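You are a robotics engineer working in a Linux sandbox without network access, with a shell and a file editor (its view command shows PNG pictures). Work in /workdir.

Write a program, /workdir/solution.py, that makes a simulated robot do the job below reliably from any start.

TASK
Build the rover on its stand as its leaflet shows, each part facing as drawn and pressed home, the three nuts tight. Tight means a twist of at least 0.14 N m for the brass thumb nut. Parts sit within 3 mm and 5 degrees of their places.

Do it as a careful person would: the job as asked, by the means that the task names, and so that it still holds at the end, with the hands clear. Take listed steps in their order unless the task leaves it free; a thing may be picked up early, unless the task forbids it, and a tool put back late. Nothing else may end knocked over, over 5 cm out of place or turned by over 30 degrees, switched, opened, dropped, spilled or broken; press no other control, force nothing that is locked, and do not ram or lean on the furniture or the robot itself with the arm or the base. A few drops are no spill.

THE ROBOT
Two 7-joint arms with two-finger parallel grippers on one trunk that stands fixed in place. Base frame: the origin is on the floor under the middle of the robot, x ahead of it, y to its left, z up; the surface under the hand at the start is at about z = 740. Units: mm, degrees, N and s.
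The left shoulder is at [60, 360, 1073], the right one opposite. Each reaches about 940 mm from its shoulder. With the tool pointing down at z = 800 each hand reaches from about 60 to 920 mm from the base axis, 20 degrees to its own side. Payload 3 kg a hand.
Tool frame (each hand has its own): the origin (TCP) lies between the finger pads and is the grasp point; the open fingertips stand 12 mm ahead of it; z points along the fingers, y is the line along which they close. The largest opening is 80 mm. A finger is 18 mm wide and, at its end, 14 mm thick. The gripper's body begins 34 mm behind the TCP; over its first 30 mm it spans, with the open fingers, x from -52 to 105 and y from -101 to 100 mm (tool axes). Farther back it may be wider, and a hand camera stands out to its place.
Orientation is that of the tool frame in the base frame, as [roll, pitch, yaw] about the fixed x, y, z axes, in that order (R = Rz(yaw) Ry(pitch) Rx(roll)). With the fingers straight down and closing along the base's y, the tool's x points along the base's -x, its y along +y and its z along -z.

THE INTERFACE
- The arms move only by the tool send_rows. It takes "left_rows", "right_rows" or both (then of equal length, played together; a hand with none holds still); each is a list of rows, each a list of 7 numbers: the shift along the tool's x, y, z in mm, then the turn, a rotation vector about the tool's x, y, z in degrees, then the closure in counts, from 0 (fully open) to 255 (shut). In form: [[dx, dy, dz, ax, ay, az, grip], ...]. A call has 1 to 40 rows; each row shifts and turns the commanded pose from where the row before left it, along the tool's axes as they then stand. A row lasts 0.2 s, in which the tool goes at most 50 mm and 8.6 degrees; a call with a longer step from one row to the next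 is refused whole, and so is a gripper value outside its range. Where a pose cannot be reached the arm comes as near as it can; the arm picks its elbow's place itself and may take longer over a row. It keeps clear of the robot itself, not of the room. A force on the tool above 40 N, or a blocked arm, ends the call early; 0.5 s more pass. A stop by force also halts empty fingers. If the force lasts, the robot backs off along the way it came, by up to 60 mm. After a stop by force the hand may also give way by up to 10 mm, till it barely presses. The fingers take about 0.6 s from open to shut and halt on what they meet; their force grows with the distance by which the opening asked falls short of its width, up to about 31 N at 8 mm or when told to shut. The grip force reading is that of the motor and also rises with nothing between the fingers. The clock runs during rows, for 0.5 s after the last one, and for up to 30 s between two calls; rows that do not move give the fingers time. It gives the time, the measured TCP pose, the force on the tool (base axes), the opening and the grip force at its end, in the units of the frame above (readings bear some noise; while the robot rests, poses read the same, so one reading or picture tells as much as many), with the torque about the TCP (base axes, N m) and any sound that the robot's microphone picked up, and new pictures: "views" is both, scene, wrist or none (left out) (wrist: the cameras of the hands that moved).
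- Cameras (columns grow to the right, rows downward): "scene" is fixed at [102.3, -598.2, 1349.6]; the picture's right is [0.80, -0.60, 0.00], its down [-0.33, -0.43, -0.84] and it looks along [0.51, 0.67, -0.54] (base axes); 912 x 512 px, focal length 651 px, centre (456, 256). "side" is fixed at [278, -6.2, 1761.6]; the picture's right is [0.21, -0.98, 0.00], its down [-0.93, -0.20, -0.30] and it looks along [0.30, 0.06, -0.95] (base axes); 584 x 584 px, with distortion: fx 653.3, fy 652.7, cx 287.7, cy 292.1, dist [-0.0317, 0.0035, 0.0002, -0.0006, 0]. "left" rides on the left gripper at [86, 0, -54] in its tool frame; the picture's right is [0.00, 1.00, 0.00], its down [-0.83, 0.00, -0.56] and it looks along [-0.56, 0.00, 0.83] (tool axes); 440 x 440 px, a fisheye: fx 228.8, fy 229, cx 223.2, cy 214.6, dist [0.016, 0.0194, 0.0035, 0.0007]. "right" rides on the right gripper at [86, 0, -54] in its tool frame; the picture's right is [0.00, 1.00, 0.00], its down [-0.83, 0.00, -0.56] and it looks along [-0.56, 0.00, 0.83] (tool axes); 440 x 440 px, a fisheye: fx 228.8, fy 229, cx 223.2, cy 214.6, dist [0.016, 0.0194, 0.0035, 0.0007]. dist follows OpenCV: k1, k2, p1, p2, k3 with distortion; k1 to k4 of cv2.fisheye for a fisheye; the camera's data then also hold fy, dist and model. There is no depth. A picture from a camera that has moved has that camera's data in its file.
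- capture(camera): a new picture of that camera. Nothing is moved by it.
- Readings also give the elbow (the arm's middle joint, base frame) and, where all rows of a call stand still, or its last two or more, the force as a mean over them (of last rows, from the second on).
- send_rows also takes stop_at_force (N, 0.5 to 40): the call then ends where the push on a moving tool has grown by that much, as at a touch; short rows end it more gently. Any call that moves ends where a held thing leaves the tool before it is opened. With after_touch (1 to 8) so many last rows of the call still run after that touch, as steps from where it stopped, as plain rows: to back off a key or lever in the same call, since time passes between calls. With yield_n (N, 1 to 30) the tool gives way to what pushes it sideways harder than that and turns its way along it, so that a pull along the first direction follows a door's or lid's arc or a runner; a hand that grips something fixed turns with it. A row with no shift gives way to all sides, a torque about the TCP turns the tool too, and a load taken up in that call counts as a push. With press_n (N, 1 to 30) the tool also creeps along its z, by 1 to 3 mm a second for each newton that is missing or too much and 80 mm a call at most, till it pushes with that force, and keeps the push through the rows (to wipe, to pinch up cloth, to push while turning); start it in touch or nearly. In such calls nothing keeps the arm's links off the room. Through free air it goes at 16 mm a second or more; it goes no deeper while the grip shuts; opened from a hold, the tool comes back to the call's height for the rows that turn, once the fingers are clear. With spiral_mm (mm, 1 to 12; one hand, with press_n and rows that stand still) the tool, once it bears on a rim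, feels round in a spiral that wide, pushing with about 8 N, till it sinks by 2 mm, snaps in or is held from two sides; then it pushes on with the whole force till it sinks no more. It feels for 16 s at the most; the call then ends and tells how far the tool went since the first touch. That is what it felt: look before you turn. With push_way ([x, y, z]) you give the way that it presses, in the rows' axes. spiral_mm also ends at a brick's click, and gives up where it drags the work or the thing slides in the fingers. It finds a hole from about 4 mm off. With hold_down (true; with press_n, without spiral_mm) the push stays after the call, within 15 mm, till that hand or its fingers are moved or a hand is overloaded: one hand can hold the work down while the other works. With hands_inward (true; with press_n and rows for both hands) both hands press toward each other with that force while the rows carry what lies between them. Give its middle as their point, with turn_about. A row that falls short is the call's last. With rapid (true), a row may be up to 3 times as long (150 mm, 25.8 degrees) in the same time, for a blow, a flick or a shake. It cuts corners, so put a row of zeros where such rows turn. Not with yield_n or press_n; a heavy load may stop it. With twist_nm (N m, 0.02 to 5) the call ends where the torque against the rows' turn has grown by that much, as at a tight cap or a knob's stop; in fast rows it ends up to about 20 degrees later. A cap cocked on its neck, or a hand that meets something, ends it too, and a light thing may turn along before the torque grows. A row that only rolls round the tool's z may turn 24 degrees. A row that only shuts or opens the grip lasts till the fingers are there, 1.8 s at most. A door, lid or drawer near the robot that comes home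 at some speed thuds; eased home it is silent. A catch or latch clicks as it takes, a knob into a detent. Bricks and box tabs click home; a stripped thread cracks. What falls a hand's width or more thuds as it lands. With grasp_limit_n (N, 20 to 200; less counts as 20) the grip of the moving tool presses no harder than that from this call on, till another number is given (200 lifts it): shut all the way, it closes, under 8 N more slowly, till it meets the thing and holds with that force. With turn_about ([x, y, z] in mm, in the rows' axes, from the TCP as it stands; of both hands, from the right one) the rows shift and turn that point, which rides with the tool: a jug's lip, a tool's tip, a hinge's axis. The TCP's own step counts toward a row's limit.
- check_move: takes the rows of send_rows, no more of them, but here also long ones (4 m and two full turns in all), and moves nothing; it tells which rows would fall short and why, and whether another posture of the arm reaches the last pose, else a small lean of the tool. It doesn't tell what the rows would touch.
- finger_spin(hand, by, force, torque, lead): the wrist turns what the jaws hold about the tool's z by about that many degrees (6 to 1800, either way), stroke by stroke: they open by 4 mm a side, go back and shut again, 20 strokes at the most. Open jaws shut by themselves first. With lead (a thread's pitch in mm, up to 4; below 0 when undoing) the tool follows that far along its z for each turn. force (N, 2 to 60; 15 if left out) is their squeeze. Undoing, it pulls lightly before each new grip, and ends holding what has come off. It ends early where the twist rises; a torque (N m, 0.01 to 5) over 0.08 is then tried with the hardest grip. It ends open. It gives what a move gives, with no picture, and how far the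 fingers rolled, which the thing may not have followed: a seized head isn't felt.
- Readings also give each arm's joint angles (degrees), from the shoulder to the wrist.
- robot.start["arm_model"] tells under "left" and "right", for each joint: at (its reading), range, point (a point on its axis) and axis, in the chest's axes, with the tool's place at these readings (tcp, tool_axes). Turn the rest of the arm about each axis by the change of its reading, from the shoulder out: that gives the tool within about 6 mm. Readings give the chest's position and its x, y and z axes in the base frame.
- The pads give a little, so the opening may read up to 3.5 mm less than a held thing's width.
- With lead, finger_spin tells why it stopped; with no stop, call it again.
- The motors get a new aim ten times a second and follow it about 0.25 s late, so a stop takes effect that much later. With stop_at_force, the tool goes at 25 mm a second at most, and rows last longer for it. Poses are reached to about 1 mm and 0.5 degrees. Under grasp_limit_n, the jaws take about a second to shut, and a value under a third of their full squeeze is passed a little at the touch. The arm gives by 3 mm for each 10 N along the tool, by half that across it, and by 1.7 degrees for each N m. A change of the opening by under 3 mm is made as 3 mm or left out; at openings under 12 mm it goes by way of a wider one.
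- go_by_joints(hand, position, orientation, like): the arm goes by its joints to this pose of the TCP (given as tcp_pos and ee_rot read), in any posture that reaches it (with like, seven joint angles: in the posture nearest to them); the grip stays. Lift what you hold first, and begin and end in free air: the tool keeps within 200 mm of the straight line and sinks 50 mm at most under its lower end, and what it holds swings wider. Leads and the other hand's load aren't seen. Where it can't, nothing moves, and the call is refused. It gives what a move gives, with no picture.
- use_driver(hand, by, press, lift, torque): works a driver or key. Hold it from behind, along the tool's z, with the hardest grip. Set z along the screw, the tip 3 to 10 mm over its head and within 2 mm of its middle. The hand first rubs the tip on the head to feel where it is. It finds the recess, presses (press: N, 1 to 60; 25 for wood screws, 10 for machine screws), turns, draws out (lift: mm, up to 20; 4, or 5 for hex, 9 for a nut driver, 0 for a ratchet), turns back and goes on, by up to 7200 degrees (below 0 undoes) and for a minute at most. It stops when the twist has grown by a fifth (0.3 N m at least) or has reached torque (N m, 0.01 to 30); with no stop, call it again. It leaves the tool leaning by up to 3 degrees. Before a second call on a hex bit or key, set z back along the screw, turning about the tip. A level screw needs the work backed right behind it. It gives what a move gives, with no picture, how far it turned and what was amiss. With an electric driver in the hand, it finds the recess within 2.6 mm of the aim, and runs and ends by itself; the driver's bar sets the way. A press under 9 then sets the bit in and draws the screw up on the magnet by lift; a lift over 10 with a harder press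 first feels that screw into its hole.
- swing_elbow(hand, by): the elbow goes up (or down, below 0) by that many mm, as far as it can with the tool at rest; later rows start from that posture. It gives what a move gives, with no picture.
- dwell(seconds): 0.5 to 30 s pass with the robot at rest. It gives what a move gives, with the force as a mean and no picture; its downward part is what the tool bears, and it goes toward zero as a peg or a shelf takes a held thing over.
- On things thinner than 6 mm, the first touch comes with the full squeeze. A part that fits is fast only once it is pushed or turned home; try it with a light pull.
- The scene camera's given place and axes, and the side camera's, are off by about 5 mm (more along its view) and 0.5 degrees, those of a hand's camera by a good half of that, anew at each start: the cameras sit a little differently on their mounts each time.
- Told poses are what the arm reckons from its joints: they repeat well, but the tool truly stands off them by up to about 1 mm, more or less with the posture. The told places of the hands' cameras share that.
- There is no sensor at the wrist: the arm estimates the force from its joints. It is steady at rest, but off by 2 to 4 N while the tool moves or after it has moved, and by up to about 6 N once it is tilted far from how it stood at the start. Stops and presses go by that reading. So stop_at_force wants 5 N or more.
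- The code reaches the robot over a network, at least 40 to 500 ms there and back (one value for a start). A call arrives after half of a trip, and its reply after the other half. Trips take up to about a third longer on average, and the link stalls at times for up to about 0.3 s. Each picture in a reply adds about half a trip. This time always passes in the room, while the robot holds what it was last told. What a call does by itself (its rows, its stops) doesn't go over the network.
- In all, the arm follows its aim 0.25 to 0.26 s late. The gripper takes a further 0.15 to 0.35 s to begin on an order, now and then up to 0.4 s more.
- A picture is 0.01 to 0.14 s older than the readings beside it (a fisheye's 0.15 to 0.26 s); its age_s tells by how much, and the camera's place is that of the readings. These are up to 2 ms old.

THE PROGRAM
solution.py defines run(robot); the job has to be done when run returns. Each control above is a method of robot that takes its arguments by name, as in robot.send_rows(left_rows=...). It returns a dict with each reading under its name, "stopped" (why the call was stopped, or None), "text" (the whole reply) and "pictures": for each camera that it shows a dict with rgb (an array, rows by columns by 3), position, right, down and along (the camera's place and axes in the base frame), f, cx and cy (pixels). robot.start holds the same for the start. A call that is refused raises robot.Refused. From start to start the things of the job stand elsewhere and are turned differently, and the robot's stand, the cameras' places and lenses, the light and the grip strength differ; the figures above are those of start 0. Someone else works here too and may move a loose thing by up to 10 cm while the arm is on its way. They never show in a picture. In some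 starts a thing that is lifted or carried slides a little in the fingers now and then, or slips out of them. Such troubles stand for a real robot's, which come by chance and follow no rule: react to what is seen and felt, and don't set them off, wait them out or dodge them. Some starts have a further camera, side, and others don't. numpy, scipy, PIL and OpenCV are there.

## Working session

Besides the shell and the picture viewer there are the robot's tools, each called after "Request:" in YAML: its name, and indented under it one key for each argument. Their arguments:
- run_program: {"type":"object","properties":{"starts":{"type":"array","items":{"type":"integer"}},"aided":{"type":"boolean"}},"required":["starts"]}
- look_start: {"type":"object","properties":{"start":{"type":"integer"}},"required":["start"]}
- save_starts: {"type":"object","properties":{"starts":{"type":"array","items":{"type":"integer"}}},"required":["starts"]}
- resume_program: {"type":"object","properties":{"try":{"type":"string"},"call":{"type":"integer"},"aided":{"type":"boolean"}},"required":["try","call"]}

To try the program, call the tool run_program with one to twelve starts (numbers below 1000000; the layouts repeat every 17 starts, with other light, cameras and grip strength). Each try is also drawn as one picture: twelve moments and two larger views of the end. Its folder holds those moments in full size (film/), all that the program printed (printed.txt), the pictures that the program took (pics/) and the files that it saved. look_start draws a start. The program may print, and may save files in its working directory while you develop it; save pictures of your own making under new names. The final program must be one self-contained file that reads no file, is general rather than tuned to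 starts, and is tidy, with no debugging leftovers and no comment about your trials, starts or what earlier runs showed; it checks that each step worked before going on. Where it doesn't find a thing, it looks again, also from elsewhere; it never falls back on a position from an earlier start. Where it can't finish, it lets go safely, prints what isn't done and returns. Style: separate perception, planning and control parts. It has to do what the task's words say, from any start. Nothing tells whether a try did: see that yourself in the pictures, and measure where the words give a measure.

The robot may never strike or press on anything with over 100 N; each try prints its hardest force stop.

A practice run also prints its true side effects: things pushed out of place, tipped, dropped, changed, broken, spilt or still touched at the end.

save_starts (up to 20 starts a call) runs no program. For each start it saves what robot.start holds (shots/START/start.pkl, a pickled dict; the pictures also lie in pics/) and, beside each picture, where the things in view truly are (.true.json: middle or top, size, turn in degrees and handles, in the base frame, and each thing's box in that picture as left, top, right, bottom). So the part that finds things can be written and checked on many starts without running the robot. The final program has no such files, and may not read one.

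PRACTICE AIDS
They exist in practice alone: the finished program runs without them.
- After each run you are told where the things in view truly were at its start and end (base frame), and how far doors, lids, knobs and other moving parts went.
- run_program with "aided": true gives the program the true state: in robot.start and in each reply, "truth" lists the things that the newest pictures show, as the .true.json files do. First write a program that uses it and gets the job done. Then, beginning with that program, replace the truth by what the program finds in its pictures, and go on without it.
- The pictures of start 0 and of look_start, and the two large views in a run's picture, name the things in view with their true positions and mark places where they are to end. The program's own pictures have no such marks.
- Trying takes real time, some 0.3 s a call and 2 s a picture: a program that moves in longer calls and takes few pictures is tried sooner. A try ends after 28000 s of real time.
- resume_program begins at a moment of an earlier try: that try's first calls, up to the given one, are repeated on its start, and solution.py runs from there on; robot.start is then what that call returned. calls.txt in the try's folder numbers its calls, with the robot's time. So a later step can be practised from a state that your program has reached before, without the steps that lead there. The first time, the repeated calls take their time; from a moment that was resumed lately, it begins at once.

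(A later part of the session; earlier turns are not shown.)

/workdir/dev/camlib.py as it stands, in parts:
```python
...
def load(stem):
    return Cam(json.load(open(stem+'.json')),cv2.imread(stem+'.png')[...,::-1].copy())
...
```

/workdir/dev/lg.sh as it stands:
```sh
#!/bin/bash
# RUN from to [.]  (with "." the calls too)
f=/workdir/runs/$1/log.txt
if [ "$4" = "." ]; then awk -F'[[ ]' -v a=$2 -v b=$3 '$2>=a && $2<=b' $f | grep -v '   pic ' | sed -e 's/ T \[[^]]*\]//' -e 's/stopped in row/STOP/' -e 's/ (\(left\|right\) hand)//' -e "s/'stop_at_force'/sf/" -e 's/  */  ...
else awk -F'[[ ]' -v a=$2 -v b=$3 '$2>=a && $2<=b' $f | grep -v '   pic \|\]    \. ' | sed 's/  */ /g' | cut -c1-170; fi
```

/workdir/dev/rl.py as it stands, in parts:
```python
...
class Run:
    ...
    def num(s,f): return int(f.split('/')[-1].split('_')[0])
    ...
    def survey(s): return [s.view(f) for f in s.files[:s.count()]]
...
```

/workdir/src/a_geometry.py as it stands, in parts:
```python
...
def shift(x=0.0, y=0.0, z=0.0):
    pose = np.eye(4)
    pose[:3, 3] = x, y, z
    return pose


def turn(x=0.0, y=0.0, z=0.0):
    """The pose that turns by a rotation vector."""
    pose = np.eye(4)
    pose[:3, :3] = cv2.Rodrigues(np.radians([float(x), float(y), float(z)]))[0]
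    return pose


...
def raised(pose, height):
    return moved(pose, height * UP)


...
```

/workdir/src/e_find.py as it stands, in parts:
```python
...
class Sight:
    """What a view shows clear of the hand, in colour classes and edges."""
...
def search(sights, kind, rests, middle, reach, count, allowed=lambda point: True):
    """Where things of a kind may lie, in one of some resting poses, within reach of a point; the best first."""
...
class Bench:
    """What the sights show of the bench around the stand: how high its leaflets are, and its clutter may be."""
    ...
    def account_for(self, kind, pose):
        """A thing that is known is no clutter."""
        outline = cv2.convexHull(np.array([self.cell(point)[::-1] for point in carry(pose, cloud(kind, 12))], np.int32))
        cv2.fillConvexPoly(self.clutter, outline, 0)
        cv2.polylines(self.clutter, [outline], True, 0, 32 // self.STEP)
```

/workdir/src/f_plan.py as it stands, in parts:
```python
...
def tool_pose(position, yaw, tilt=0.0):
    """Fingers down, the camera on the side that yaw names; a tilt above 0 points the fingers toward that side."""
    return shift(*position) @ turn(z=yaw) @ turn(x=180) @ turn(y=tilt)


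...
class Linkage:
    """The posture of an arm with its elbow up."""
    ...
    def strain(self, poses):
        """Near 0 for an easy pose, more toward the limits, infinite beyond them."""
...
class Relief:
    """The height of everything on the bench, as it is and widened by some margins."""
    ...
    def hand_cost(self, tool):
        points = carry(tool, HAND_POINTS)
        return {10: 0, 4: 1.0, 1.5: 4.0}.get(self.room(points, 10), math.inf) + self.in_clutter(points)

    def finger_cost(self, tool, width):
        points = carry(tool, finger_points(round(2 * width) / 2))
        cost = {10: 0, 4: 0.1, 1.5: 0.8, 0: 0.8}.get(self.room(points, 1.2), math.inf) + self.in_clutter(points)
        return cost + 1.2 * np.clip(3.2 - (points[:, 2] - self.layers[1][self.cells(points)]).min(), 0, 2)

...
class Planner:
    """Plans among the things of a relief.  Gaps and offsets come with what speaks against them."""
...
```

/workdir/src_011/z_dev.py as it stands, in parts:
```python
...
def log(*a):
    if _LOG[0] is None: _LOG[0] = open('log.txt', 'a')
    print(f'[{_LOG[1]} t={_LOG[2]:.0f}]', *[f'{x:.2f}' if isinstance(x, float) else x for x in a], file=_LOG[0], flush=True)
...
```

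View /workdir/pics/m.png

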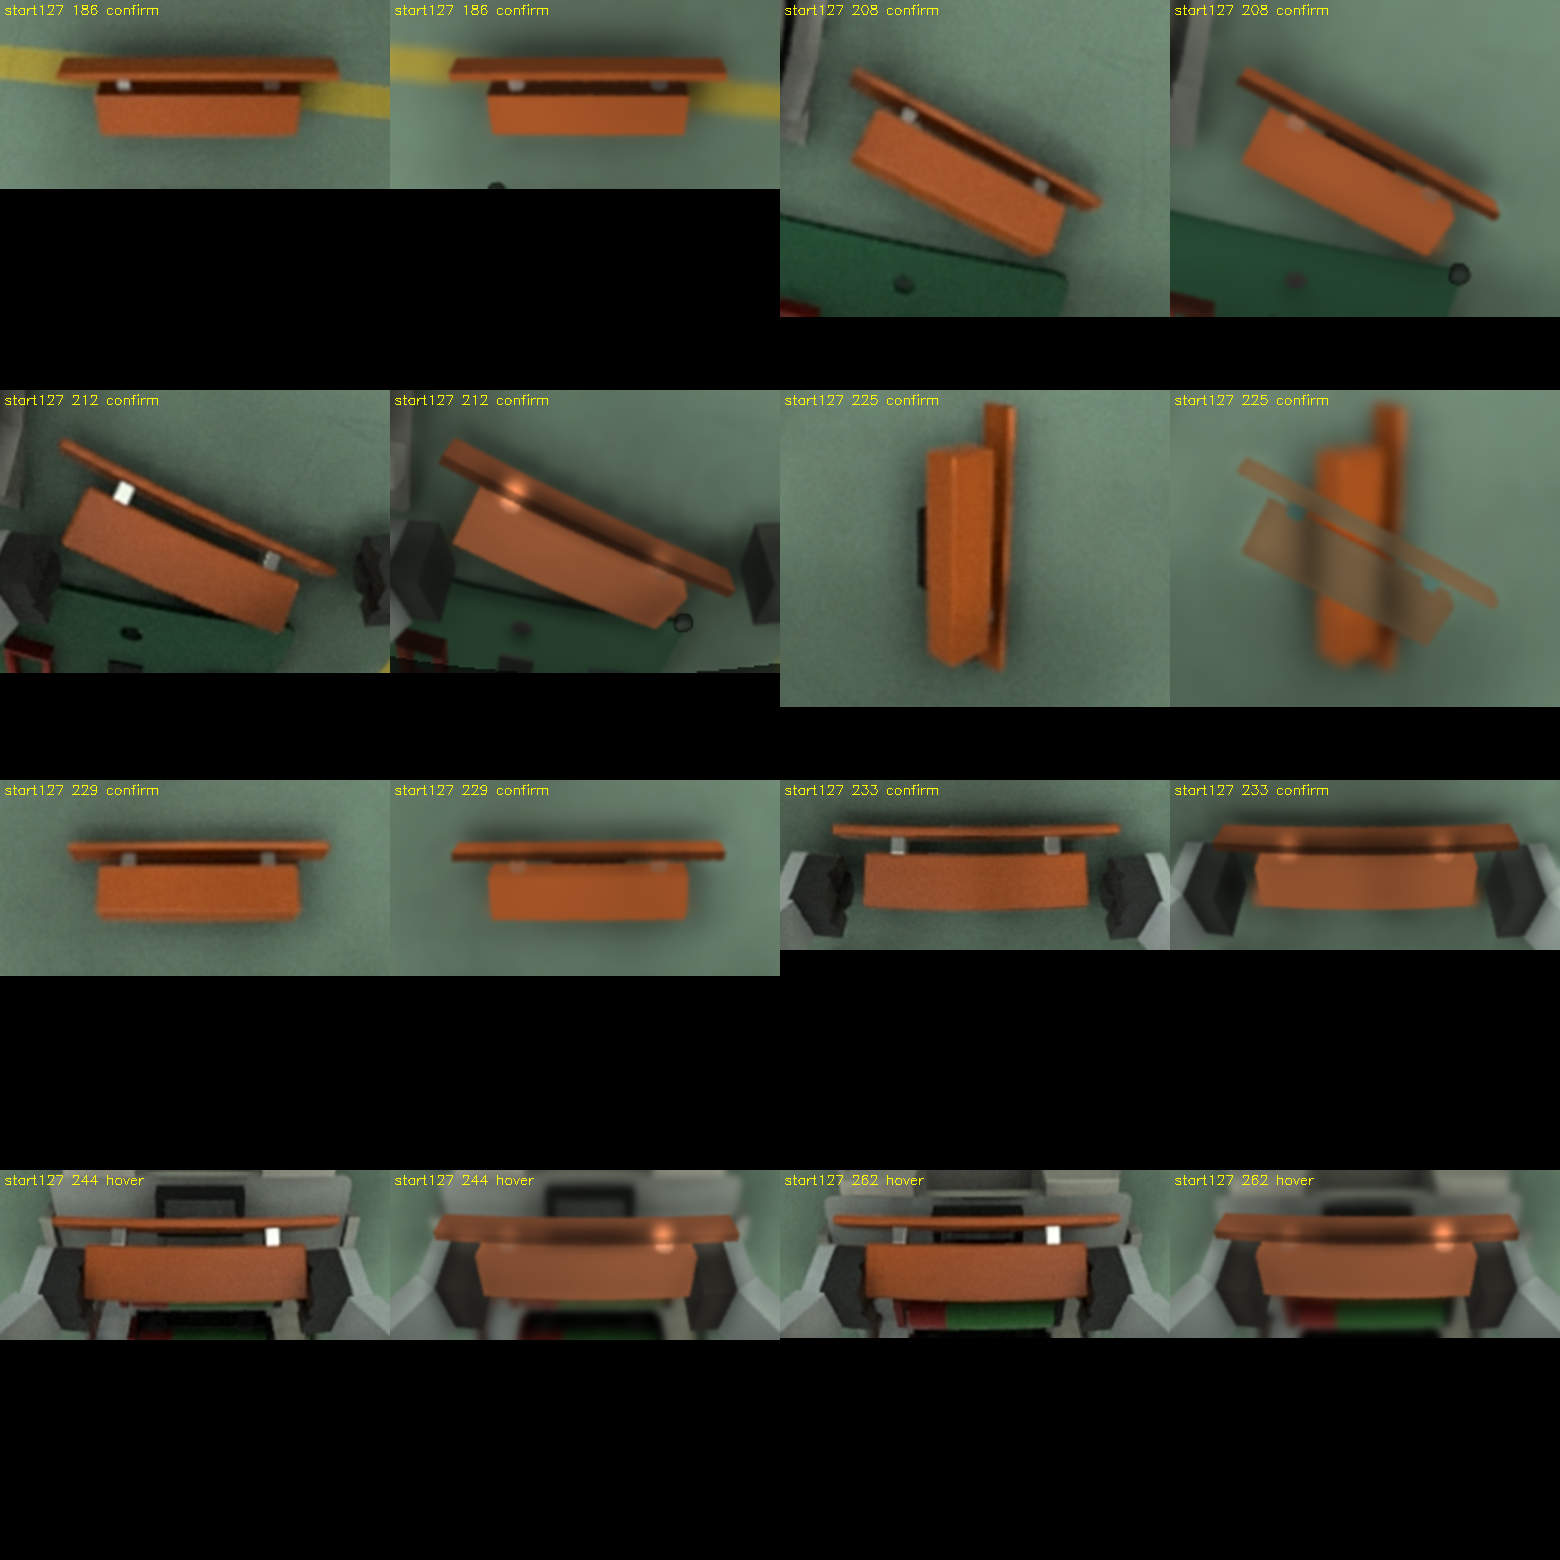

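```bash
cd /workdir; for r in runs/009* runs/01*; do n=$(grep -c "left the tool" $r/log.txt 2>/dev/null); s=$(grep -c "slide \[ *0\. *0\. *0\.\]" $r/log.txt); t=$(grep -c " slide \[" $r/log.txt); echo "$r left:$n slides:$((t-s))/$t"; done | grep -v "left:0 slides:0/"; for r in runs/009* runs/01*; do grep -n "left the tool" $r/log.txt | while IFS=: read n rest; do echo "== $r $(head -$n $r/log.txt | grep '\] take' | tail -1 | cut -c1-70)"; sed -n "$((n-3)),${n}p" $r/log.txt | grep '   \. ' | sed 's/  */ /g; s/ F \[.*q \[[^]]*\]//' | cut -c1-150; tail -n +$n $r/log.txt | grep -m2 '\] stock' | cut -c1-120; done; done
```

```text
runs/010_start0 left:2 slides:5/5
runs/010_start4 left:0 slides:19/19
runs/010_start7 left:0 slides:18/18
runs/011_start102 left:0 slides:17/17
runs/011_start103 left:0 slides:30/30
runs/011_start104 left:0 slides:15/15
runs/011_start105 left:0 slides:8/8
runs/011_start107 left:1 slides:11/11
runs/011_start108 left:2 slides:11/11
runs/011_start109 left:0 slides:17/17
runs/011_start110 left:0 slides:18/18
runs/011_start111 left:0 slides:13/13
runs/011_start112 left:0 slides:21/21
runs/011_start113 left:0 slides:7/7
runs/011_start114 left:0 slides:9/9
runs/012_start122 left:0 slides:1/18
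runs/012_start123 left:0 slides:2/18
runs/012_start124 left:0 slides:1/17
runs/012_start127 left:2 slides:12/29
runs/012_start128 left:0 slides:1/17
runs/012_start129 left:0 slides:2/17
runs/012_start131 left:1 slides:2/19
== runs/010_start0 [123 t=194] take yellow motor [613.2 306.8 740. ] left cost 4.4 tilt 6
[133 t=210] . l n=3 [609.1 324.2 794.9] yaw=-172 err=0.6/0.2 w=18.5 
[134 t=212] . l n=2 [608.7 323.9 828.6] yaw=-172 err=1.4/0.3 w=18.5 
[135 t=213] . l n=24 [642.7 250.2 829.3] yaw=134 err=200.4/134.8 w=0.0 stopped in row 7 (left hand): the held thing left the tool; the commanded pose 
[143 t=221] stock yellow motor [(0.9, [642.0, 263.0], 163), (0.65, [623.0, 413.0], -6), (0.62, [667.0, 419.0], -55)]
[178 t=262] stock yellow motor [(0.92, [536.0, 271.0], 157), (0.64, [673.0, 404.0], 172), (0.61, [617.0, 416.0], -14)]
== runs/010_start0 [159 t=243] take yellow motor [539.8 270.5 740. ] left cost 1.2 tilt 1
[168 t=253] . l n=1 [539.3 271.3 762. ] yaw=151 err=0.5/0.2 w=18.5 
[170 t=255] . l n=3 [538.8 271.7 797. ] yaw=151 err=1.0/0.2 w=0.0 stopped in row 3 (left hand): the held thing left the tool; the commanded pose is no
[178 t=262] stock yellow motor [(0.92, [536.0, 271.0], 157), (0.64, [673.0, 404.0], 172), (0.61, [617.0, 416.0], -14)]
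== runs/011_start107 [234 t=434] take blue motor [ 822.1 -339.1  740. ] right cost 1.1 tilt
[244 t=451] . r n=1 [ 824.2 -338.1 762.2] yaw=-170 err=0.3/0.2 w=18.4 
[246 t=453] . r n=3 [ 824.2 -338.2 796.6] yaw=-170 err=0.9/0.2 w=0.0 stopped in row 3 (right hand): the held thing left the tool; the commanded pose i
[253 t=461] stock blue motor [(0.91, [823.0, -337.0], 10)]
[413 t=741] stock sleeve [(0.7, [638.0, -55.0], 1), (0.67, [489.0, 321.0], -5), (0.65, [489.0, 273.0], 2)]
== runs/011_start108 [42 t=55] take battery [525.7  78.3 740. ] right cost 3.2 tilt 0 skew 
[51 t=90] . r n=1 [525.5 77.5 757.7] yaw=-114 err=0.4/0.1 w=12.6 
[53 t=92] . r n=3 [525.4 77.3 792.6] yaw=-114 err=0.6/0.2 w=0.0 stopped in row 3 (right hand): the held thing left the tool; the commanded pose is now
[92 t=149] stock battery [(0.96, [527.0, 77.0], -25)]
[348 t=554] stock deck [(0.79, [737.0, 200.0], -45)]
== runs/011_start108 [327 t=523] take deck [742.9 200.  740. ] left cost 0.7 tilt 0 skew 0 
[339 t=543] . l n=3 [738.9 203.6 796.8] yaw=40 err=1.0/0.2 w=19.0 
[340 t=544] . l n=2 [739. 204.2 843.8] yaw=40 err=0.9/0.2 w=0.0 stopped in row 2 (left hand): the held thing left the tool; the commanded pose is now 
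[348 t=554] stock deck [(0.79, [737.0, 200.0], -45)]
[642 t=1050] stock nut [(0.97, [903.0, -361.0], 2)]
== runs/012_start127 [105 t=164] take bumper [691.8 346.  740. ] left cost 1.2 tilt 0 skew 
[115 t=177] . l n=1 [691.5 343.9 759.8] yaw=97 err=0.7/0.2 w=55.1 
[117 t=179] . l n=3 [691.1 343.9 794.6] yaw=97 err=0.9/0.3 w=55.1 
[118 t=180] . l n=2 [691.7 343.8 839.7] yaw=97 err=0.5/0.1 w=45.1 stopped in row 2 (left hand): the held thing left the tool; the commanded pose is no
[127 t=191] stock bumper []
[131 t=198] stock bumper []
== runs/012_start127 [182 t=257] take bumper [692.5 345.4 740. ] left cost 1.2 tilt 0 skew 
[194 t=272] . l n=3 [692. 343.1 793.5] yaw=97 err=1.2/0.4 w=55.1 
[195 t=273] . l n=2 [692.5 343.2 838.3] yaw=97 err=1.1/0.4 w=55.1 
[196 t=276] . l n=11 [653. 191.5 838.7] yaw=137 err=166.6/42.7 w=0.0 stopped in row 6 (left hand): the held thing left the tool; the commanded pose is
[204 t=284] stock bumper [(0.76, [638.0, 255.0], -16)]
[225 t=313] stock bumper [(0.76, [507.0, 128.0], -61)]
== runs/012_start131 [208 t=296] take yellow motor [628.2 -97.8 740. ] right cost 3.9 tilt 
[218 t=309] . r n=1 [628.5 -99.6 759.6] yaw=-86 err=0.4/0.3 w=18.5 
[220 t=310] . r n=3 [628.6 -99.8 793.9] yaw=-86 err=1.1/0.3 w=18.5 
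[221 t=314] . r n=12 [607.3 -78.8 789.7] yaw=180 err=0.5/0.2 w=0.0 stopped in row 12 (right hand): the held thing left the tool; the commanded pose is
[229 t=321] stock yellow motor [(1.02, [610.0, -80.0], -169)]
[966 t=1416] stock radio [(0.99, [774.0, -237.0], -19)]
```

```bash
cd /workdir; python3 - <<'E'
import re,glob,collections,numpy as np
np.set_printoptions(precision=2,suppress=True,linewidth=200)
S=collections.defaultdict(list); T=collections.defaultdict(list)
for r in sorted(glob.glob('runs/012*')):
    if '127' in r: continue
    prev=None
    for l in open(r+'/log.txt'):
        if '] take' in l: prev='take'
        m=re.search(r'\] confirm (.*?) ([-\d.]+) \[',l)
        if m:
            (S if prev=='take' else T)[m[1]].append(float(m[2])); prev=None
for k in S: print(k,'first',np.sort(S[k])[:6],np.median(S[k]),'| other',np.sort(T[k])[:6],np.median(T[k]))
E
grep -h "\] take.*skew [1-9-]" runs/01*/log.txt | cut -d' ' -f4- | cut -c1-130
```

```text
battery first [0.98 0.99 0.99 0.99 0.99 1.01] 1.03 | other [0.81 0.84 0.85 0.89 0.9  0.9 ] 0.9299999999999999
bumper first [0.96 0.99 1.   1.02 1.03 1.04] 1.04 | other [0.87 0.9  0.9  0.92 0.94 0.94] 0.95
yellow motor first [0.94 0.96 0.96 0.97 0.98 0.98] 0.99 | other [0.77 0.84 0.85 0.86 0.87 0.9 ] 0.93
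blue motor first [0.94 0.97 0.97 0.98 0.98 0.98] 0.985 | other [0.85 0.86 0.87 0.89 0.9  0.9 ] 0.91
sleeve first [0.83 0.84 0.85 0.86 0.86 0.86] 0.92 | other [0.61 0.65 0.67 0.71 0.71 0.71] 0.77
deck first [0.06 0.65 0.85 0.88 0.91 0.91] 0.925 | other [0.13 0.68 0.7  0.71 0.72 0.72] 0.785
nut first [1.02 1.04 1.05 1.05 1.07 1.07] 1.1 | other [0.88 0.88 0.9  0.91 0.92 0.93] 0.99
sensor first [0.82 0.88 0.9  0.91 0.91 0.91] 0.92 | other [0.72 0.78 0.79 0.8  0.81 0.86] 0.88
driver first [0.82 0.86 0.88 0.9  0.92 0.95] 0.97 | other [0.64 0.76 0.78 0.78 0.8  0.81] 0.85
radio first [0.78 0.86 0.92 0.94 0.94 0.95] 0.97 | other [-0.07  0.75  0.77  0.78  0.79  0.79] 0.84
wheel first [0.82 0.84 0.84 0.86 0.87 0.88] 0.895 | other [0.56 0.67 0.76 0.77 0.78 0.83] 0.91
yellow motor [641.7 263.3 740. ] left cost 4.7 tilt 12 skew 15 width 25.0 pick 1.0 open 41 place 0.0 [554.  45.   2.   6.] [453.  
driver [ 859.5 -156.6  740. ] right cost 6.3 tilt 30 skew 15 width 38.2 pick 1.7 open 54 place 0.0 [ 674.   20.   34. -132.] [605.
battery [594.3 103.4 740. ] left cost 8.4 tilt 18 skew -30 width 27.5 pick 1.8 open 37 place 0.2 [512.  26.  42. -73.] [687.  72. 
yellow motor [826.7 180.1 740. ] left cost 4.9 tilt -6 skew 15 width 24.7 pick 0.5 open 41 place 0.3 [694.  51.   6. -54.] [529.  
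bumper [637.6 254.7 740. ] left cost 4.7 tilt 12 skew 30 width 67.0 pick 0.6 open 77 place 0.5 [549.  43.   7.  17.] [462.  30.  2
yellow motor [826.4 179.6 740. ] left cost 4.9 tilt -6 skew 15 width 24.7 pick 0.5 open 41 place 0.3 [694.  51.   6. -54.] [529.  
driver [ 764.7 -273.9  740. ] right cost 8.8 tilt -6 skew -30 width 34.3 pick 0.3 open 50 place 0.2 [ 639.   46.    8. -112.] [ 53
```

```bash
cd /workdir; echo 124; dev/lg.sh 012_start124 325 365; echo 131; dev/lg.sh 012_start131 940 1050; dev/lg.sh 012_start131 950 957 .; echo 125; dev/lg.sh 012_start125 605 660; python3 dev/vw.py 012_start124 333,337,341 012_start131 $(grep -A400 "===== radio" runs/012_start131/log.txt | grep "confirm radio" | head -5 | sed 's/\[\([0-9]*\) .*/\1/' | uniq | paste -sd,) m50
```

```text
124
[326 t=562] seat right sleeve 0.74 [-0.7 -0.8 -0.6] rover [-0.1 0.6 0.2 0. 0.1 0. ]
[326 t=562] DONE right sleeve True
[326 t=562] ===== deck
[328 t=569] take deck [790.2 195. 740. ] left cost 2.1 tilt 12 skew 0 width 20.0 pick 0.8 open 36 place 0.2 [698. 65. 10. 47.] [ 686. 47. 9. -141.]
[332 t=576] confirm deck 0.98 [ 0.2 -0.2 0.1]
[336 t=582] confirm deck 0.13 [-0.1 0.6 -0.9]
[337 t=585] SETBACK the part isn't between the fingers
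[337 t=585] take deck [789.9 195. 740. ] left cost 2.1 tilt -12 skew 0 width 20.0 pick 0.8 open 36 place 0.1 [ 697. 65. 10. -133.] [686. 47. 9. 39.]
[341 t=593] confirm deck 0.06 [9.5 6.8 0.7]
[341 t=593] SETBACK the part isn't where it was
[356 t=620] stock deck [(0.68, [729.0, 202.0], -139)]
[356 t=620] take deck [728.7 202.3 740. ] left cost 1.9 tilt 12 skew 0 width 20.0 pick 0.1 open 36 place 0.2 [637. 52. 12. 44.] [ 685. 47. 9. -141.]
[360 t=629] confirm deck 0.97 [-0. -0.3 -1.2]
[364 t=635] confirm deck 0.76 [-0.5 -0.2 -0.1]
131
[940 t=1379] spiral sensor 0.69 lateral [-0.7 0.7 0.7] True
[942 t=1382] pressed sensor 0.69 True
[946 t=1386] seat sensor 0.80 [-1.2 0.6 1. ] rover [-0.3 0.2 0. 0.1 -0.1 -0. ]
[946 t=1386] DONE sensor True
[946 t=1386] ===== driver module
[946 t=1386] take driver [ 765.5 -275.1 740. ] right cost 5.6 tilt -6 skew 0 width 21.8 pick 0.2 open 38 place 0.2 [ 650. 50. 5. -140.] [ 633. 48. 5. -147.]
[950 t=1395] confirm driver 0.82 [-1.4 0.4 0.5]
[956 t=1403] confirm wheel 0.91 [-0.7 1.2 -0.9]
[956 t=1403] confirm radio -0.07 [-4. 12.2 -5.5]
[956 t=1403] SETBACK something is in the way of the hand
[966 t=1416] stock radio [(0.99, [774.0, -237.0], -19)]
[966 t=1416] take driver [ 764.7 -273.9 740. ] right cost 8.8 tilt -6 skew -30 width 34.3 pick 0.3 open 50 place 0.2 [ 639. 46. 8. -112.] [ 532. 33. 9. -136.]
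[970 t=1429] confirm driver 0.86 [ 0.7 0.2 -0.4]
[974 t=1434] confirm driver 0.78 [-1.2 0.9 -0.4]
[987 t=1449] confirm driver 0.64 [ -9.1 2.7 -15. ]
[987 t=1449] take driver [ 599.9 -136.3 740. ] right cost 5.3 tilt -18 skew 0 width 33.7 pick 1.1 open 50 place 3.0 [490. 18. 53. -92.] [706. 58. 20. -80.]
[991 t=1454] confirm driver 0.90 [ 1.4 3.2 -13.9]
[991 t=1454] SETBACK the part has moved
[991 t=1454] take driver [ 602.1 -133.5 740. ] right cost 6.9 tilt -18 skew 0 width 33.7 pick 2.7 open 50 place 3.0 [480. 12. 63. -72.] [706. 58. 20. -80.]
[995 t=1457] confirm driver 0.99 [ 0.2 -0.2 0.2]
[999 t=1462] confirm driver 0.81 [ 0.1 2. -1.3]
[1008 t=1472] slide [ 0.5 0.7 -1.5] score 0.6570297 width 33.00 33.00
[1015 t=1481] felt driver module 2.35
[1018 t=1485] pressed driver module 0.86 True
[1022 t=1489] seat driver module 0.93 [-0.2 0.6 0.3] rover [-0.1 -0.2 0. 0.1 -0.2 -0.2]
[1022 t=1489] DONE driver module True
[1022 t=1489] ===== radio module
[1022 t=1489] take radio [ 774.2 -237.3 740. ] right cost 3.7 tilt -6 skew 0 width 21.8 pick 0.2 open 38 place 0.4 [ 668. 55. 3. -154.] [523. 20. 5. -22.]
[1026 t=1496] confirm radio 0.78 [ -0.4 9.8 -11.4]
[1026 t=1496] SETBACK the part has moved
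[1026 t=1496] take radio [ 777.1 -227.9 740. ] right cost 3.3 tilt -6 skew 0 width 21.8 pick 0.1 open 38 place 1.0 [640. 39. 6. 46.] [691. 53. 2. 21.]
[1030 t=1504] confirm radio 0.94 [ 1.3 0.2 -2. ]
[1034 t=1509] confirm radio 0.81 [ 1.4 0.3 -0.2]
[1043 t=1518] slide [0. 0. 0.] score 0.8046013 width 20.80 20.80
[1050 t=1527] felt radio module 6.89
[950 t=1395] confirm driver 0.82 [-1.4 0.4 0.5]
[951 t=1397] . r n=3 [ 768.5 -276.9 797.4] yaw=-37 err=0.9/0.3 w=38.0 F [-1.2 2.4 -0.9] q [ -12 55 23 80 -18 54 -128] 
[952 t=1399] . r n=9 {sf: 7} [ 769.4 -276.5 763.4] yaw=-37 err=7.3/0.5 w=38.0 F [-1.1 0.7 -0.1] q [ -11 58 22 78 -19 52 -128] STOP 9: touch
[953 t=1400] . r n=2 {sf: 7} [ 769. -276.6 763.1] yaw=-38 err=7.0/0.7 w=37.7 F [-1.1 0.4 0.9] q [ -11 58 22 78 -19 51 -128] STOP 2: touch
[954 t=1402] . r n=5 [ 768.6 -276.3 822.3] yaw=-38 err=0.9/0.8 w=38.0 F [-3.6 0.7 -1.9] q [ -12 52 24 80 -18 56 -128] 
[955 t=1403] . r n=1 [ 768.8 -276.1 822.5] yaw=-38 err=0.8/0.8 w=38.0 F [-2.9 1.1 -2.2] q [ -12 52 24 80 -18 56 -128] 
[956 t=1403] confirm wheel 0.91 [-0.7 1.2 -0.9]
[956 t=1403] confirm radio -0.07 [-4. 12.2 -5.5]
[956 t=1403] SETBACK something is in the way of the hand
[957 t=1407] . r n=17 [ 811.5 -187.8 930.2] yaw=-168 err=1.6/0.8 w=38.0 F [-1.9 1.2 -0.8] q [12 49 1 65 -1 64 1] 
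125
[606 t=1165] twist test 3
[608 t=1169] twist 0.15 thread -1.62
[611 t=1172] seat left nut 0.98 [ 0. -0.2 1.3] rover [-0.6 0. 0.1 0.1 -0.2 -0.4]
[611 t=1172] DONE left nut True
[611 t=1172] ===== right nut
[611 t=1172] SETBACK there is no way to take the part
[621 t=1190] stock nut [(1.12, [902.0, -362.0], 5)]
[621 t=1190] SETBACK there is no way to take the part
[629 t=1204] stock nut [(1.09, [902.0, -362.0], 1)]
[629 t=1204] SETBACK there is no way to take the part
[638 t=1219] stock nut [(1.12, [902.0, -362.0], -1)]
[638 t=1219] take nut [ 902.5 -361.9 740. ] right cost 12.4 tilt -24 skew 0 width 21.6 pick 11.0 open 80 place 0.3 [708. 50. 28. -79.] [ 620. 65. 20. -143.]
[643 t=1230] confirm nut 1.05 [0.3 0.2 0. ]
[647 t=1236] confirm nut 0.88 [2.3 1.8 0. ]
[658 t=1254] slide [0. 0. 0.] score 0.5560052 width 20.60 20.60Traceback (most recent call last):
  File "/workdir/dev/vw.py", line 26, in <module>
    r=[r for r in R if r['call']==c][0]
      ~~~~~~~~~~~~~~~~~~~~~~~~~~~~~~^^^
IndexError: list index out of range
```

View /workdir/pics/m.png

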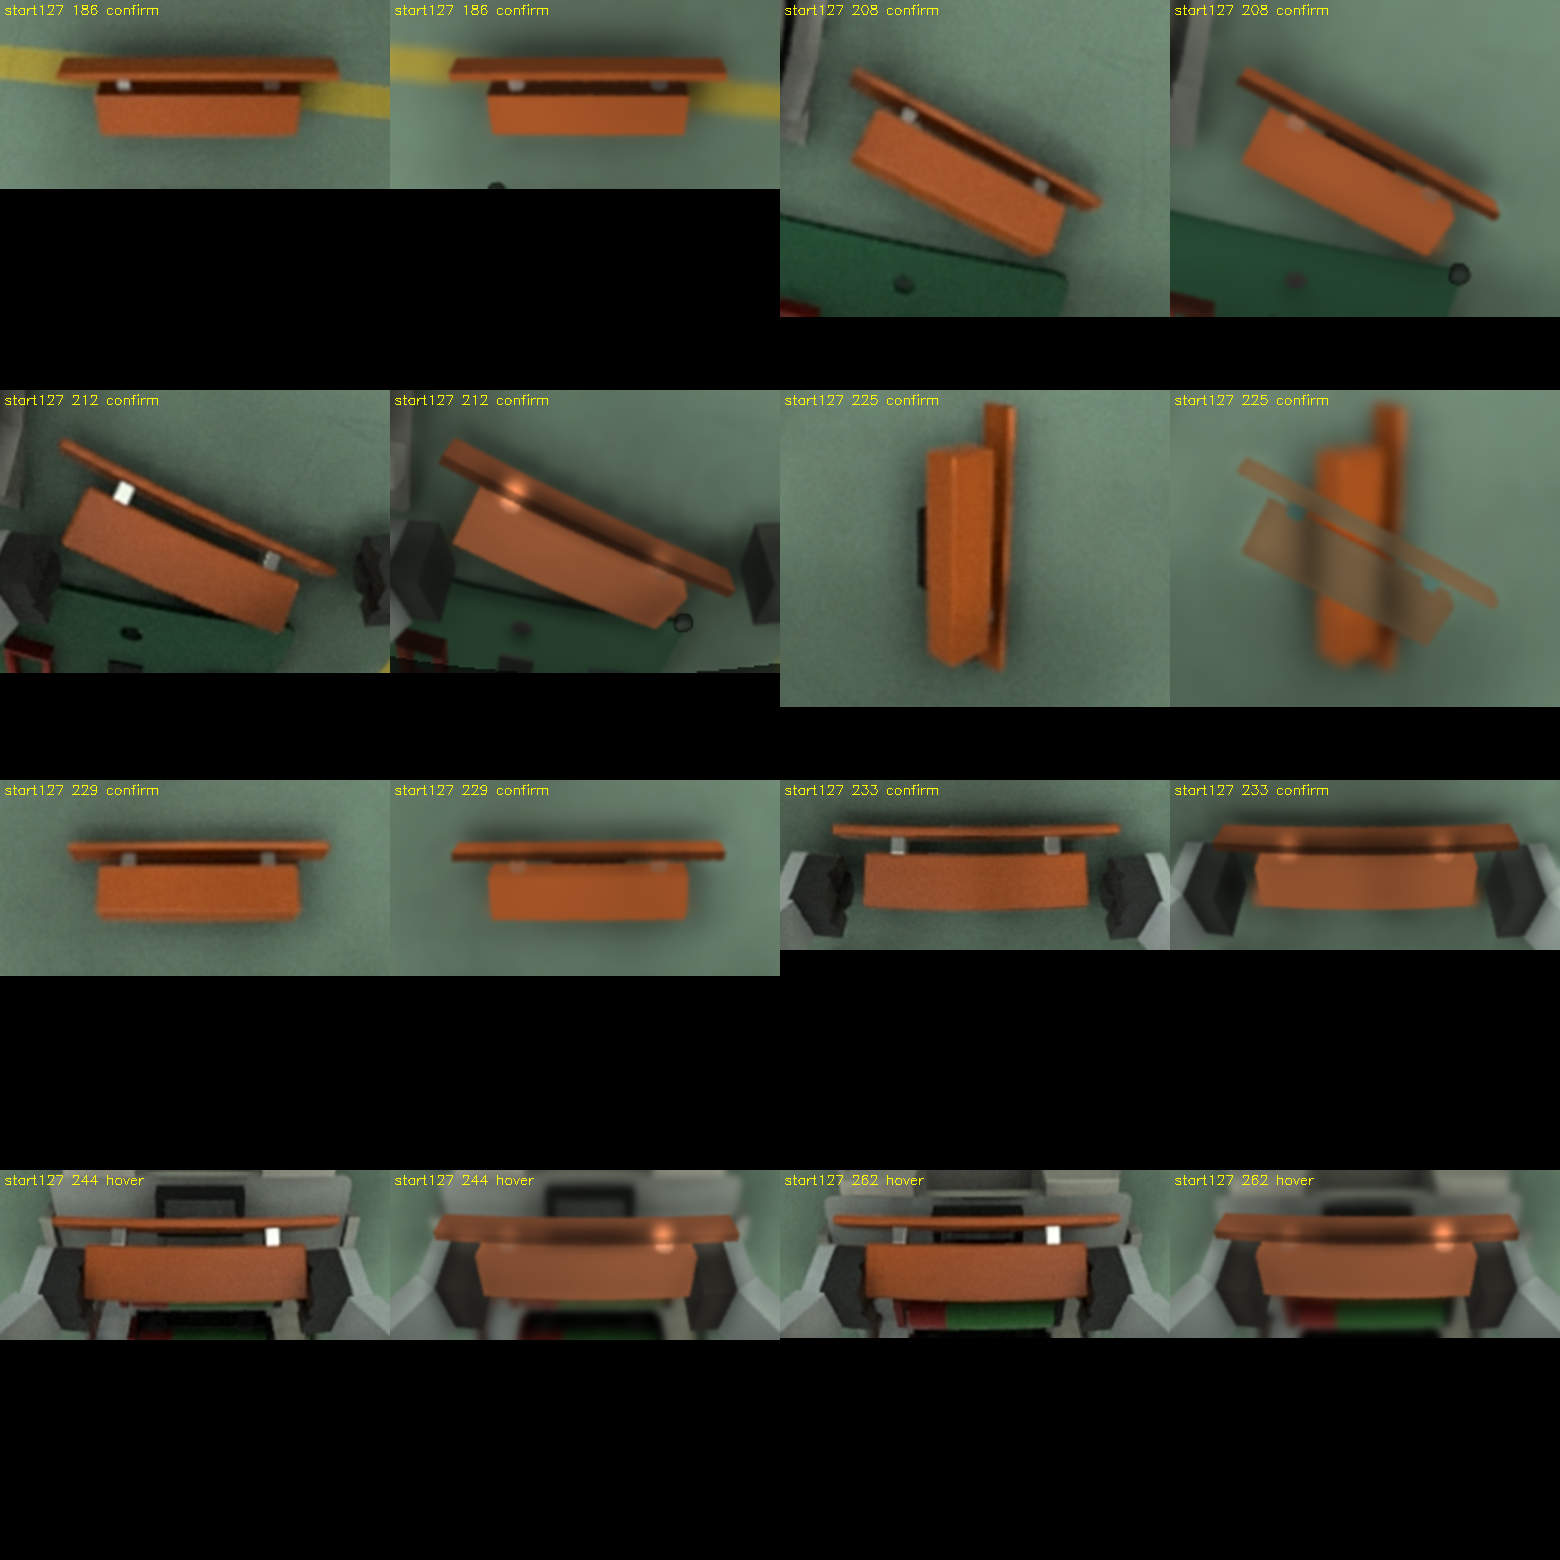

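```bash
cd /workdir; cat dev/t_b2.py; cat dev/t_plan.py; dev/lg.sh 012_start125 638 650 .; grep -m1 "chassis \[ " runs/012_start125/log.txt; python3 - <<'E'
exec(open('/workdir/dev/rl.py').read())
r=Run('012_start125')
fs=[f for f in r.files if 612<=r.num(f)<=650]; print(fs)
ims=[cv2.imread(f) for f in fs[:8]]
while len(ims)%4: ims.append(ims[0]*0)
cv2.imwrite('/workdir/pics/m.png',np.vstack([np.hstack(ims[i:i+4]) for i in range(0,len(ims),4)]))
print([r.num(f) for f in r.files][-60:])
E
```

```text
exec(open('/workdir/dev/rl.py').read())
tiles=[]
for name in sys.argv[1:]:
    r=Run(name); S=[Sight(v) for v in r.survey()]; B=Bench(S,r.stand[:3,3]); g=grid(B.middle,520,740,2)
    tot=0;w=1e-3
    for s in S:
        px=s.view.pixel(g).astype(np.float32); c=cv2.remap(s.clear.astype(np.float32),px,None,1)[...,None]; tot=tot+cv2.remap(s.view.image*130/s.view.bench[1],px,None,1)*c; w=w+c
    im=(tot/w).clip(0,255).astype(np.uint8).copy()
    e=cv2.morphologyEx((B.leaflets>0).astype(np.uint8),cv2.MORPH_GRADIENT,np.ones((2,2)))>0; im[e]=(255,0,0)
    e=cv2.morphologyEx((B.clutter>0).astype(np.uint8),cv2.MORPH_GRADIENT,np.ones((2,2)))>0; im[e]=(0,0,255)
    tiles.append(cv2.resize(im[100:480,40:480][::-1,::-1],None,fx=1.75,fy=1.75)); print(name,len(S))
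while len(tiles)%2: tiles.append(tiles[0]*0)
cv2.imwrite('/workdir/pics/m.png',np.vstack([np.hstack(tiles[i:i+2]) for i in range(0,len(tiles),2)])[...,::-1])
exec(open('/workdir/dev/lib.py').read())
start=pickle.load(open('/workdir/shots/2/start.pkl','rb')); LK={s:Linkage(start,s) for s in('left','right')}
def ways_of(step,C):
    seat=C@step.seat
    if step.kind=='nut': return [spun(np.eye(4),seat[:3,3],a) for a in(-25,-50)]
    if step.kind=='wheel': return [shift(*-C[:3,:3]@step.way*20)]
    return []
class FB:
    REACH,STEP=520,2
    def __init__(s,C):
        s.middle=np.round(C[:2,3]); g=grid(s.middle,520,740,2)-C[:3,3]; s.leaflets=np.clip(2.3*(g[...,0]-150),0,320).astype(np.float32)*((abs(g[...,1])<200)|(g[...,1]>290)); s.clutter=(25*((g[...,0]<-252)|(g[...,1]>350))).astype(np.float32)
def world(st):
    C,T=truth(st); B=FB(C); T.append(('bumper',shift(C[0,3]-225,C[1,3]-300,740)@turn(z=st*50)))
    fixed=[('chassis',C),('stand',C)]+[('cradle',p) for k,p in T if k=='wheel']
    if st in R8:
        V,C,S=cal8(st); B=Bench([Sight(v) for v in V if not v.label.startswith('close') and v.label!='cal3'],C[:3,3])
        for k,p in fixed+T: B.account_for(k,p)
    return C,T,B,fixed
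for st in [int(a) for a in sys.argv[1:]]:
    C,T,B,fixed=world(st); print('start',st,C[:2,3])
    for step in STEPS:
        t=time.time(); seat=C@step.seat; best=None
        for i,(k,p) in enumerate(T):
            if k==step.kind:
                P=Planner(LK,Relief(B,fixed+T[:i]+T[i+1:])); tr=P.transfer(k,p,seat,ways_of(step,C),best[0].cost if best else math.inf)
                if best is None or tr.cost<best[0].cost: best=tr,i,P
        tr,i,P=best; k,p=T.pop(i); msg=''
        if tr.cost>3 and k!='wheel':
            leg=P.relay(k,p,seat,ways_of(step,C),tr.cost-2)
            if leg.cost<math.inf: msg=f'RELAY {leg.cost:.1f} pick {leg.pick.cost:.1f} tilt {leg.grasp.tilt} skew {leg.grasp.skew} open {leg.pick.opening-leg.grasp.width:.0f}'
        if k=='nut':
            s=P.stroke(seat[:3,3])
            if s.cost>1.6: msg+=f' stroke {s.cost:.1f} {s.side} tilt {s.grasp.tilt} {s.start} arc {s.arc}'
        fixed.append((k,seat))
        if tr.cost==math.inf: print('  ',step.name,'INF',p[:2,3].round(),msg,f'[{time.time()-t:.1f}s]')
        elif tr.cost>3.5 or msg or time.time()-t>3: print('  ',step.name,f'{tr.cost:.1f} {tr.side} g={tr.grasp.cost:.1f} tilt={tr.grasp.tilt} pick={tr.pick.cost:.1f} place={tr.place.cost:.1f} open={tr.pick.opening-tr.grasp.width:.0f}',np.round(LK[tr.side].posture(tr.place.tool)),msg,f'[{time.time()-t:.1f}s]')
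[638 t=1219] stock nut [(1.12, [902.0, -362.0], -1)]
[638 t=1219] take nut [ 902.5 -361.9 740. ] right cost 12.4 tilt -24 skew 0 width 21.6 pick 11.0 open 80 place 0.3 [708. 50. 28. -79.] [ 620. 65. 20. -143.]
[639 t=1222] . r n=3 [ 871.8 -404.7 968.4] yaw=111 err=0.9/0.5 w=80.0 F [-1.4 1.1 -1.3] q [ 6 51 -18 62 29 58 51] 
[640 t=1227] . r n=17 [ 880.3 -353.6 968.9] yaw=-121 err=0.9/0.4 w=80.0 F [ 0.5 1. -0.5] q [ -8 54 8 55 17 62 -70] 
[641 t=1229] . r n=5 [ 879.8 -352.5 820. ] yaw=-121 err=1.2/0.2 w=80.0 F [-1.9 -0.7 0.3] q [ -8 66 9 55 18 49 -74] 
[642 t=1230] . r n=1 [ 879.7 -352.6 819. ] yaw=-121 err=0.3/0.2 w=80.0 F [-1.9 -0.7 -0.4] q [ -8 66 9 55 18 49 -74] 
[643 t=1230] confirm nut 1.05 [0.3 0.2 0. ]
[644 t=1232] . r n=3 [ 880.2 -352.8 801.3] yaw=-121 err=0.5/0.3 w=80.0 F [-1.8 1.5 -1.3] q [ -8 69 9 54 17 49 -74] 
[645 t=1235] . r n=9 {sf: 7} [ 879.3 -352.4 758.8] yaw=-121 err=0.9/0.2 w=80.0 F [-0.6 -0.8 0.3] q [ -7 75 9 48 17 48 -75] 
[646 t=1236] . r n=1 [ 879.4 -352.4 759. ] yaw=-121 err=0.9/0.2 w=80.0 F [-0.7 -0.7 0.2] q [ -7 75 9 49 17 48 -75] 
[647 t=1236] confirm nut 0.88 [2.3 1.8 0. ]
[648 t=1239] . r n=2 [ 879.4 -352.5 759.1] yaw=-121 err=0.9/0.2 w=20.6 F [-0.3 -0.9 0. ] q [ -7 75 9 49 17 48 -75] 
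[649 t=1240] . r n=1 [ 879.4 -352.5 759.1] yaw=-121 err=0.9/0.2 w=20.6 F [-0.3 -0.9 0. ] q [ -7 75 9 49 17 48 -75] 
[]Traceback (most recent call last):
  File "<stdin>", line 6, in <module>
    return _nx.concatenate(arrs, 0, dtype=dtype, casting=casting)
           ~~~~~~~~~~~~~~~^^^^^^^^^^^^^^^^^^^^^^^^^^^^^^^^^^^^^^^
ValueError: need at least one array to concatenate
```

```bash
cd /workdir; grep -m1 "chassis \[" runs/012_start125/log.txt; grep "chassis \[.*stand" runs/012_start125/log.txt; grep "   pic" runs/012_start125/log.txt | awk '{print $1,$4,$5}' | sed -n '/\[60[0-9]/,/\[660/p' | head; python3 dev/t_b2.py 012_start125 012_start131; cp pics/m.png pics/m1.png; python3 - <<'E'
exec(open('/workdir/dev/rl.py').read())
r=Run('012_start125')
p=[x['pic'] for x in r.R if x['call']==643][0]
ims=[cv2.imread(f) for f in r.files[p-5:p+1]]
cv2.imwrite('/workdir/pics/m.png',np.vstack([np.hstack(ims[i:i+3]) for i in range(0,len(ims),3)]))
E
```

```text
[4 t=7] chassis [(np.float64(0.92), array([677.1, -69.8, 770. ])), (np.float64(0.29), array([937.5, 298. , 770. ])), (np.float64(0.23), array([993.3, 433.2, 770. ]))]
[41 t=69] chassis [679.9 -70.9 770.   -0.   -0.   -0.3] stand [679.4 -71.  770.   -0.    0.   -0.3] [array([ 1.5,  3.4, -1.6,  0. , -0.1, -0. ]), array([ 3.6,  0.7,  2.2, -0.3, -0. ,  0.4])]
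012_start125 13
012_start131 13
```

View /workdir/pics/m.png

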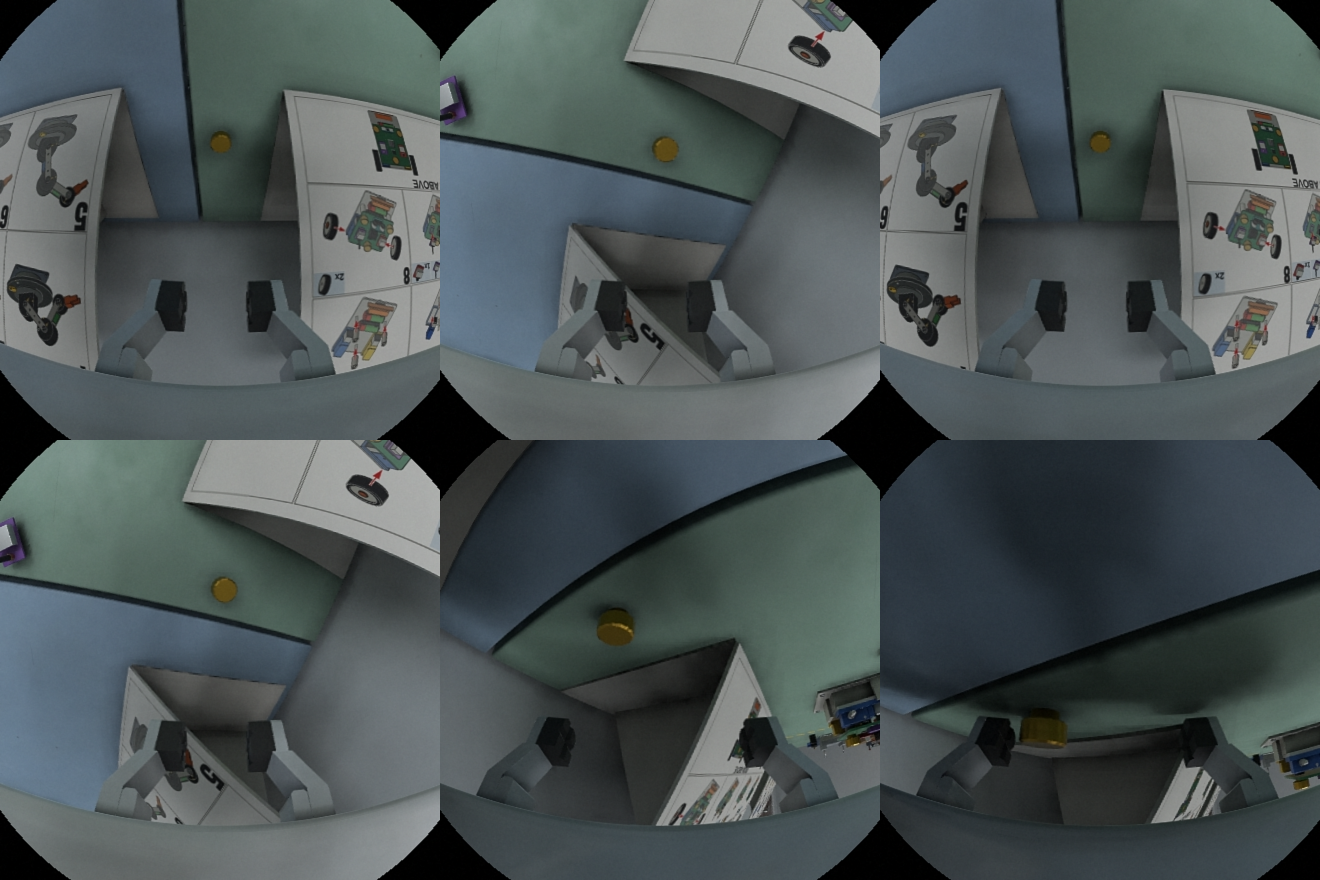

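View /workdir/pics/m1.png

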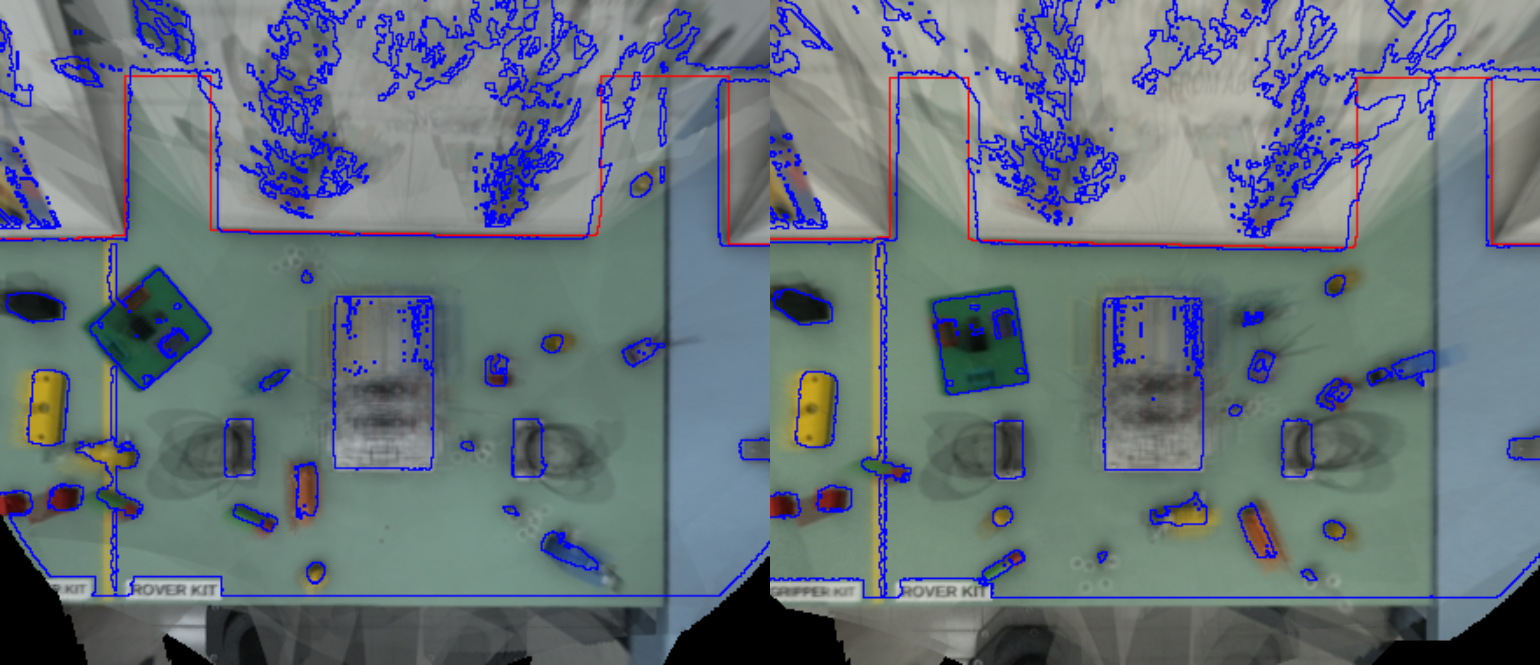

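```bash
cd /workdir; cat > dev/t_gap.py <<'E'
exec(open('/workdir/dev/rl.py').read())
for name in sys.argv[1:]:
    r=Run(name); S=[Sight(v) for v in r.survey()]; B=Bench(S,r.stand[:3,3])
    import os
    start=pickle.load(open('/workdir/shots/2/start.pkl','rb')); LK={s:Linkage(start,s) for s in('left','right')}
    print(LK['right'].shoulder)
    nut=shift(902.3,-362,740); B.account_for('nut',nut)
    R=Relief(B,[('stand',r.stand),('chassis',r.chassis)]); out=[]
    for yaw in range(0,360,10):
      for tilt in (-30,-24,-18,-12,-6,0,6,12,18,24,30,38,46):
        for slant in (0,10,-10,18,-18,25,-25):
          for off in (0,9,-9,17,-17):
            for bite in (2.8,0):
              tool=tool_pose((902.3,-362,750.4),yaw,tilt)@turn(x=slant)@shift(0,off,bite-12)
              st=LK['right'].strain(np.array([tool,raised(tool,60)])).max()
              if st<6:
                h=R.hand_cost(tool)
                if h<9:
                    f=min(R.finger_cost(tool,21.6+2*abs(off)+g)+d for g,d in Planner.PICK_GAPS)
                    if f<9: out.append((st+h+f+abs(off)/8,yaw,tilt,slant,off,bite,st,h,f))
    for sl in (0,10,18,25):
        for o in sorted(o for o in out if abs(o[3])==sl)[:4]: print(np.round(o,1))
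E
python3 dev/t_gap.py 012_start125 011_start108; grep "take nut \[ *90" runs/011_start108/log.txt
```

```text
[  59.9 -360.  1073.2]
[  59.9 -360.  1073.2]
```

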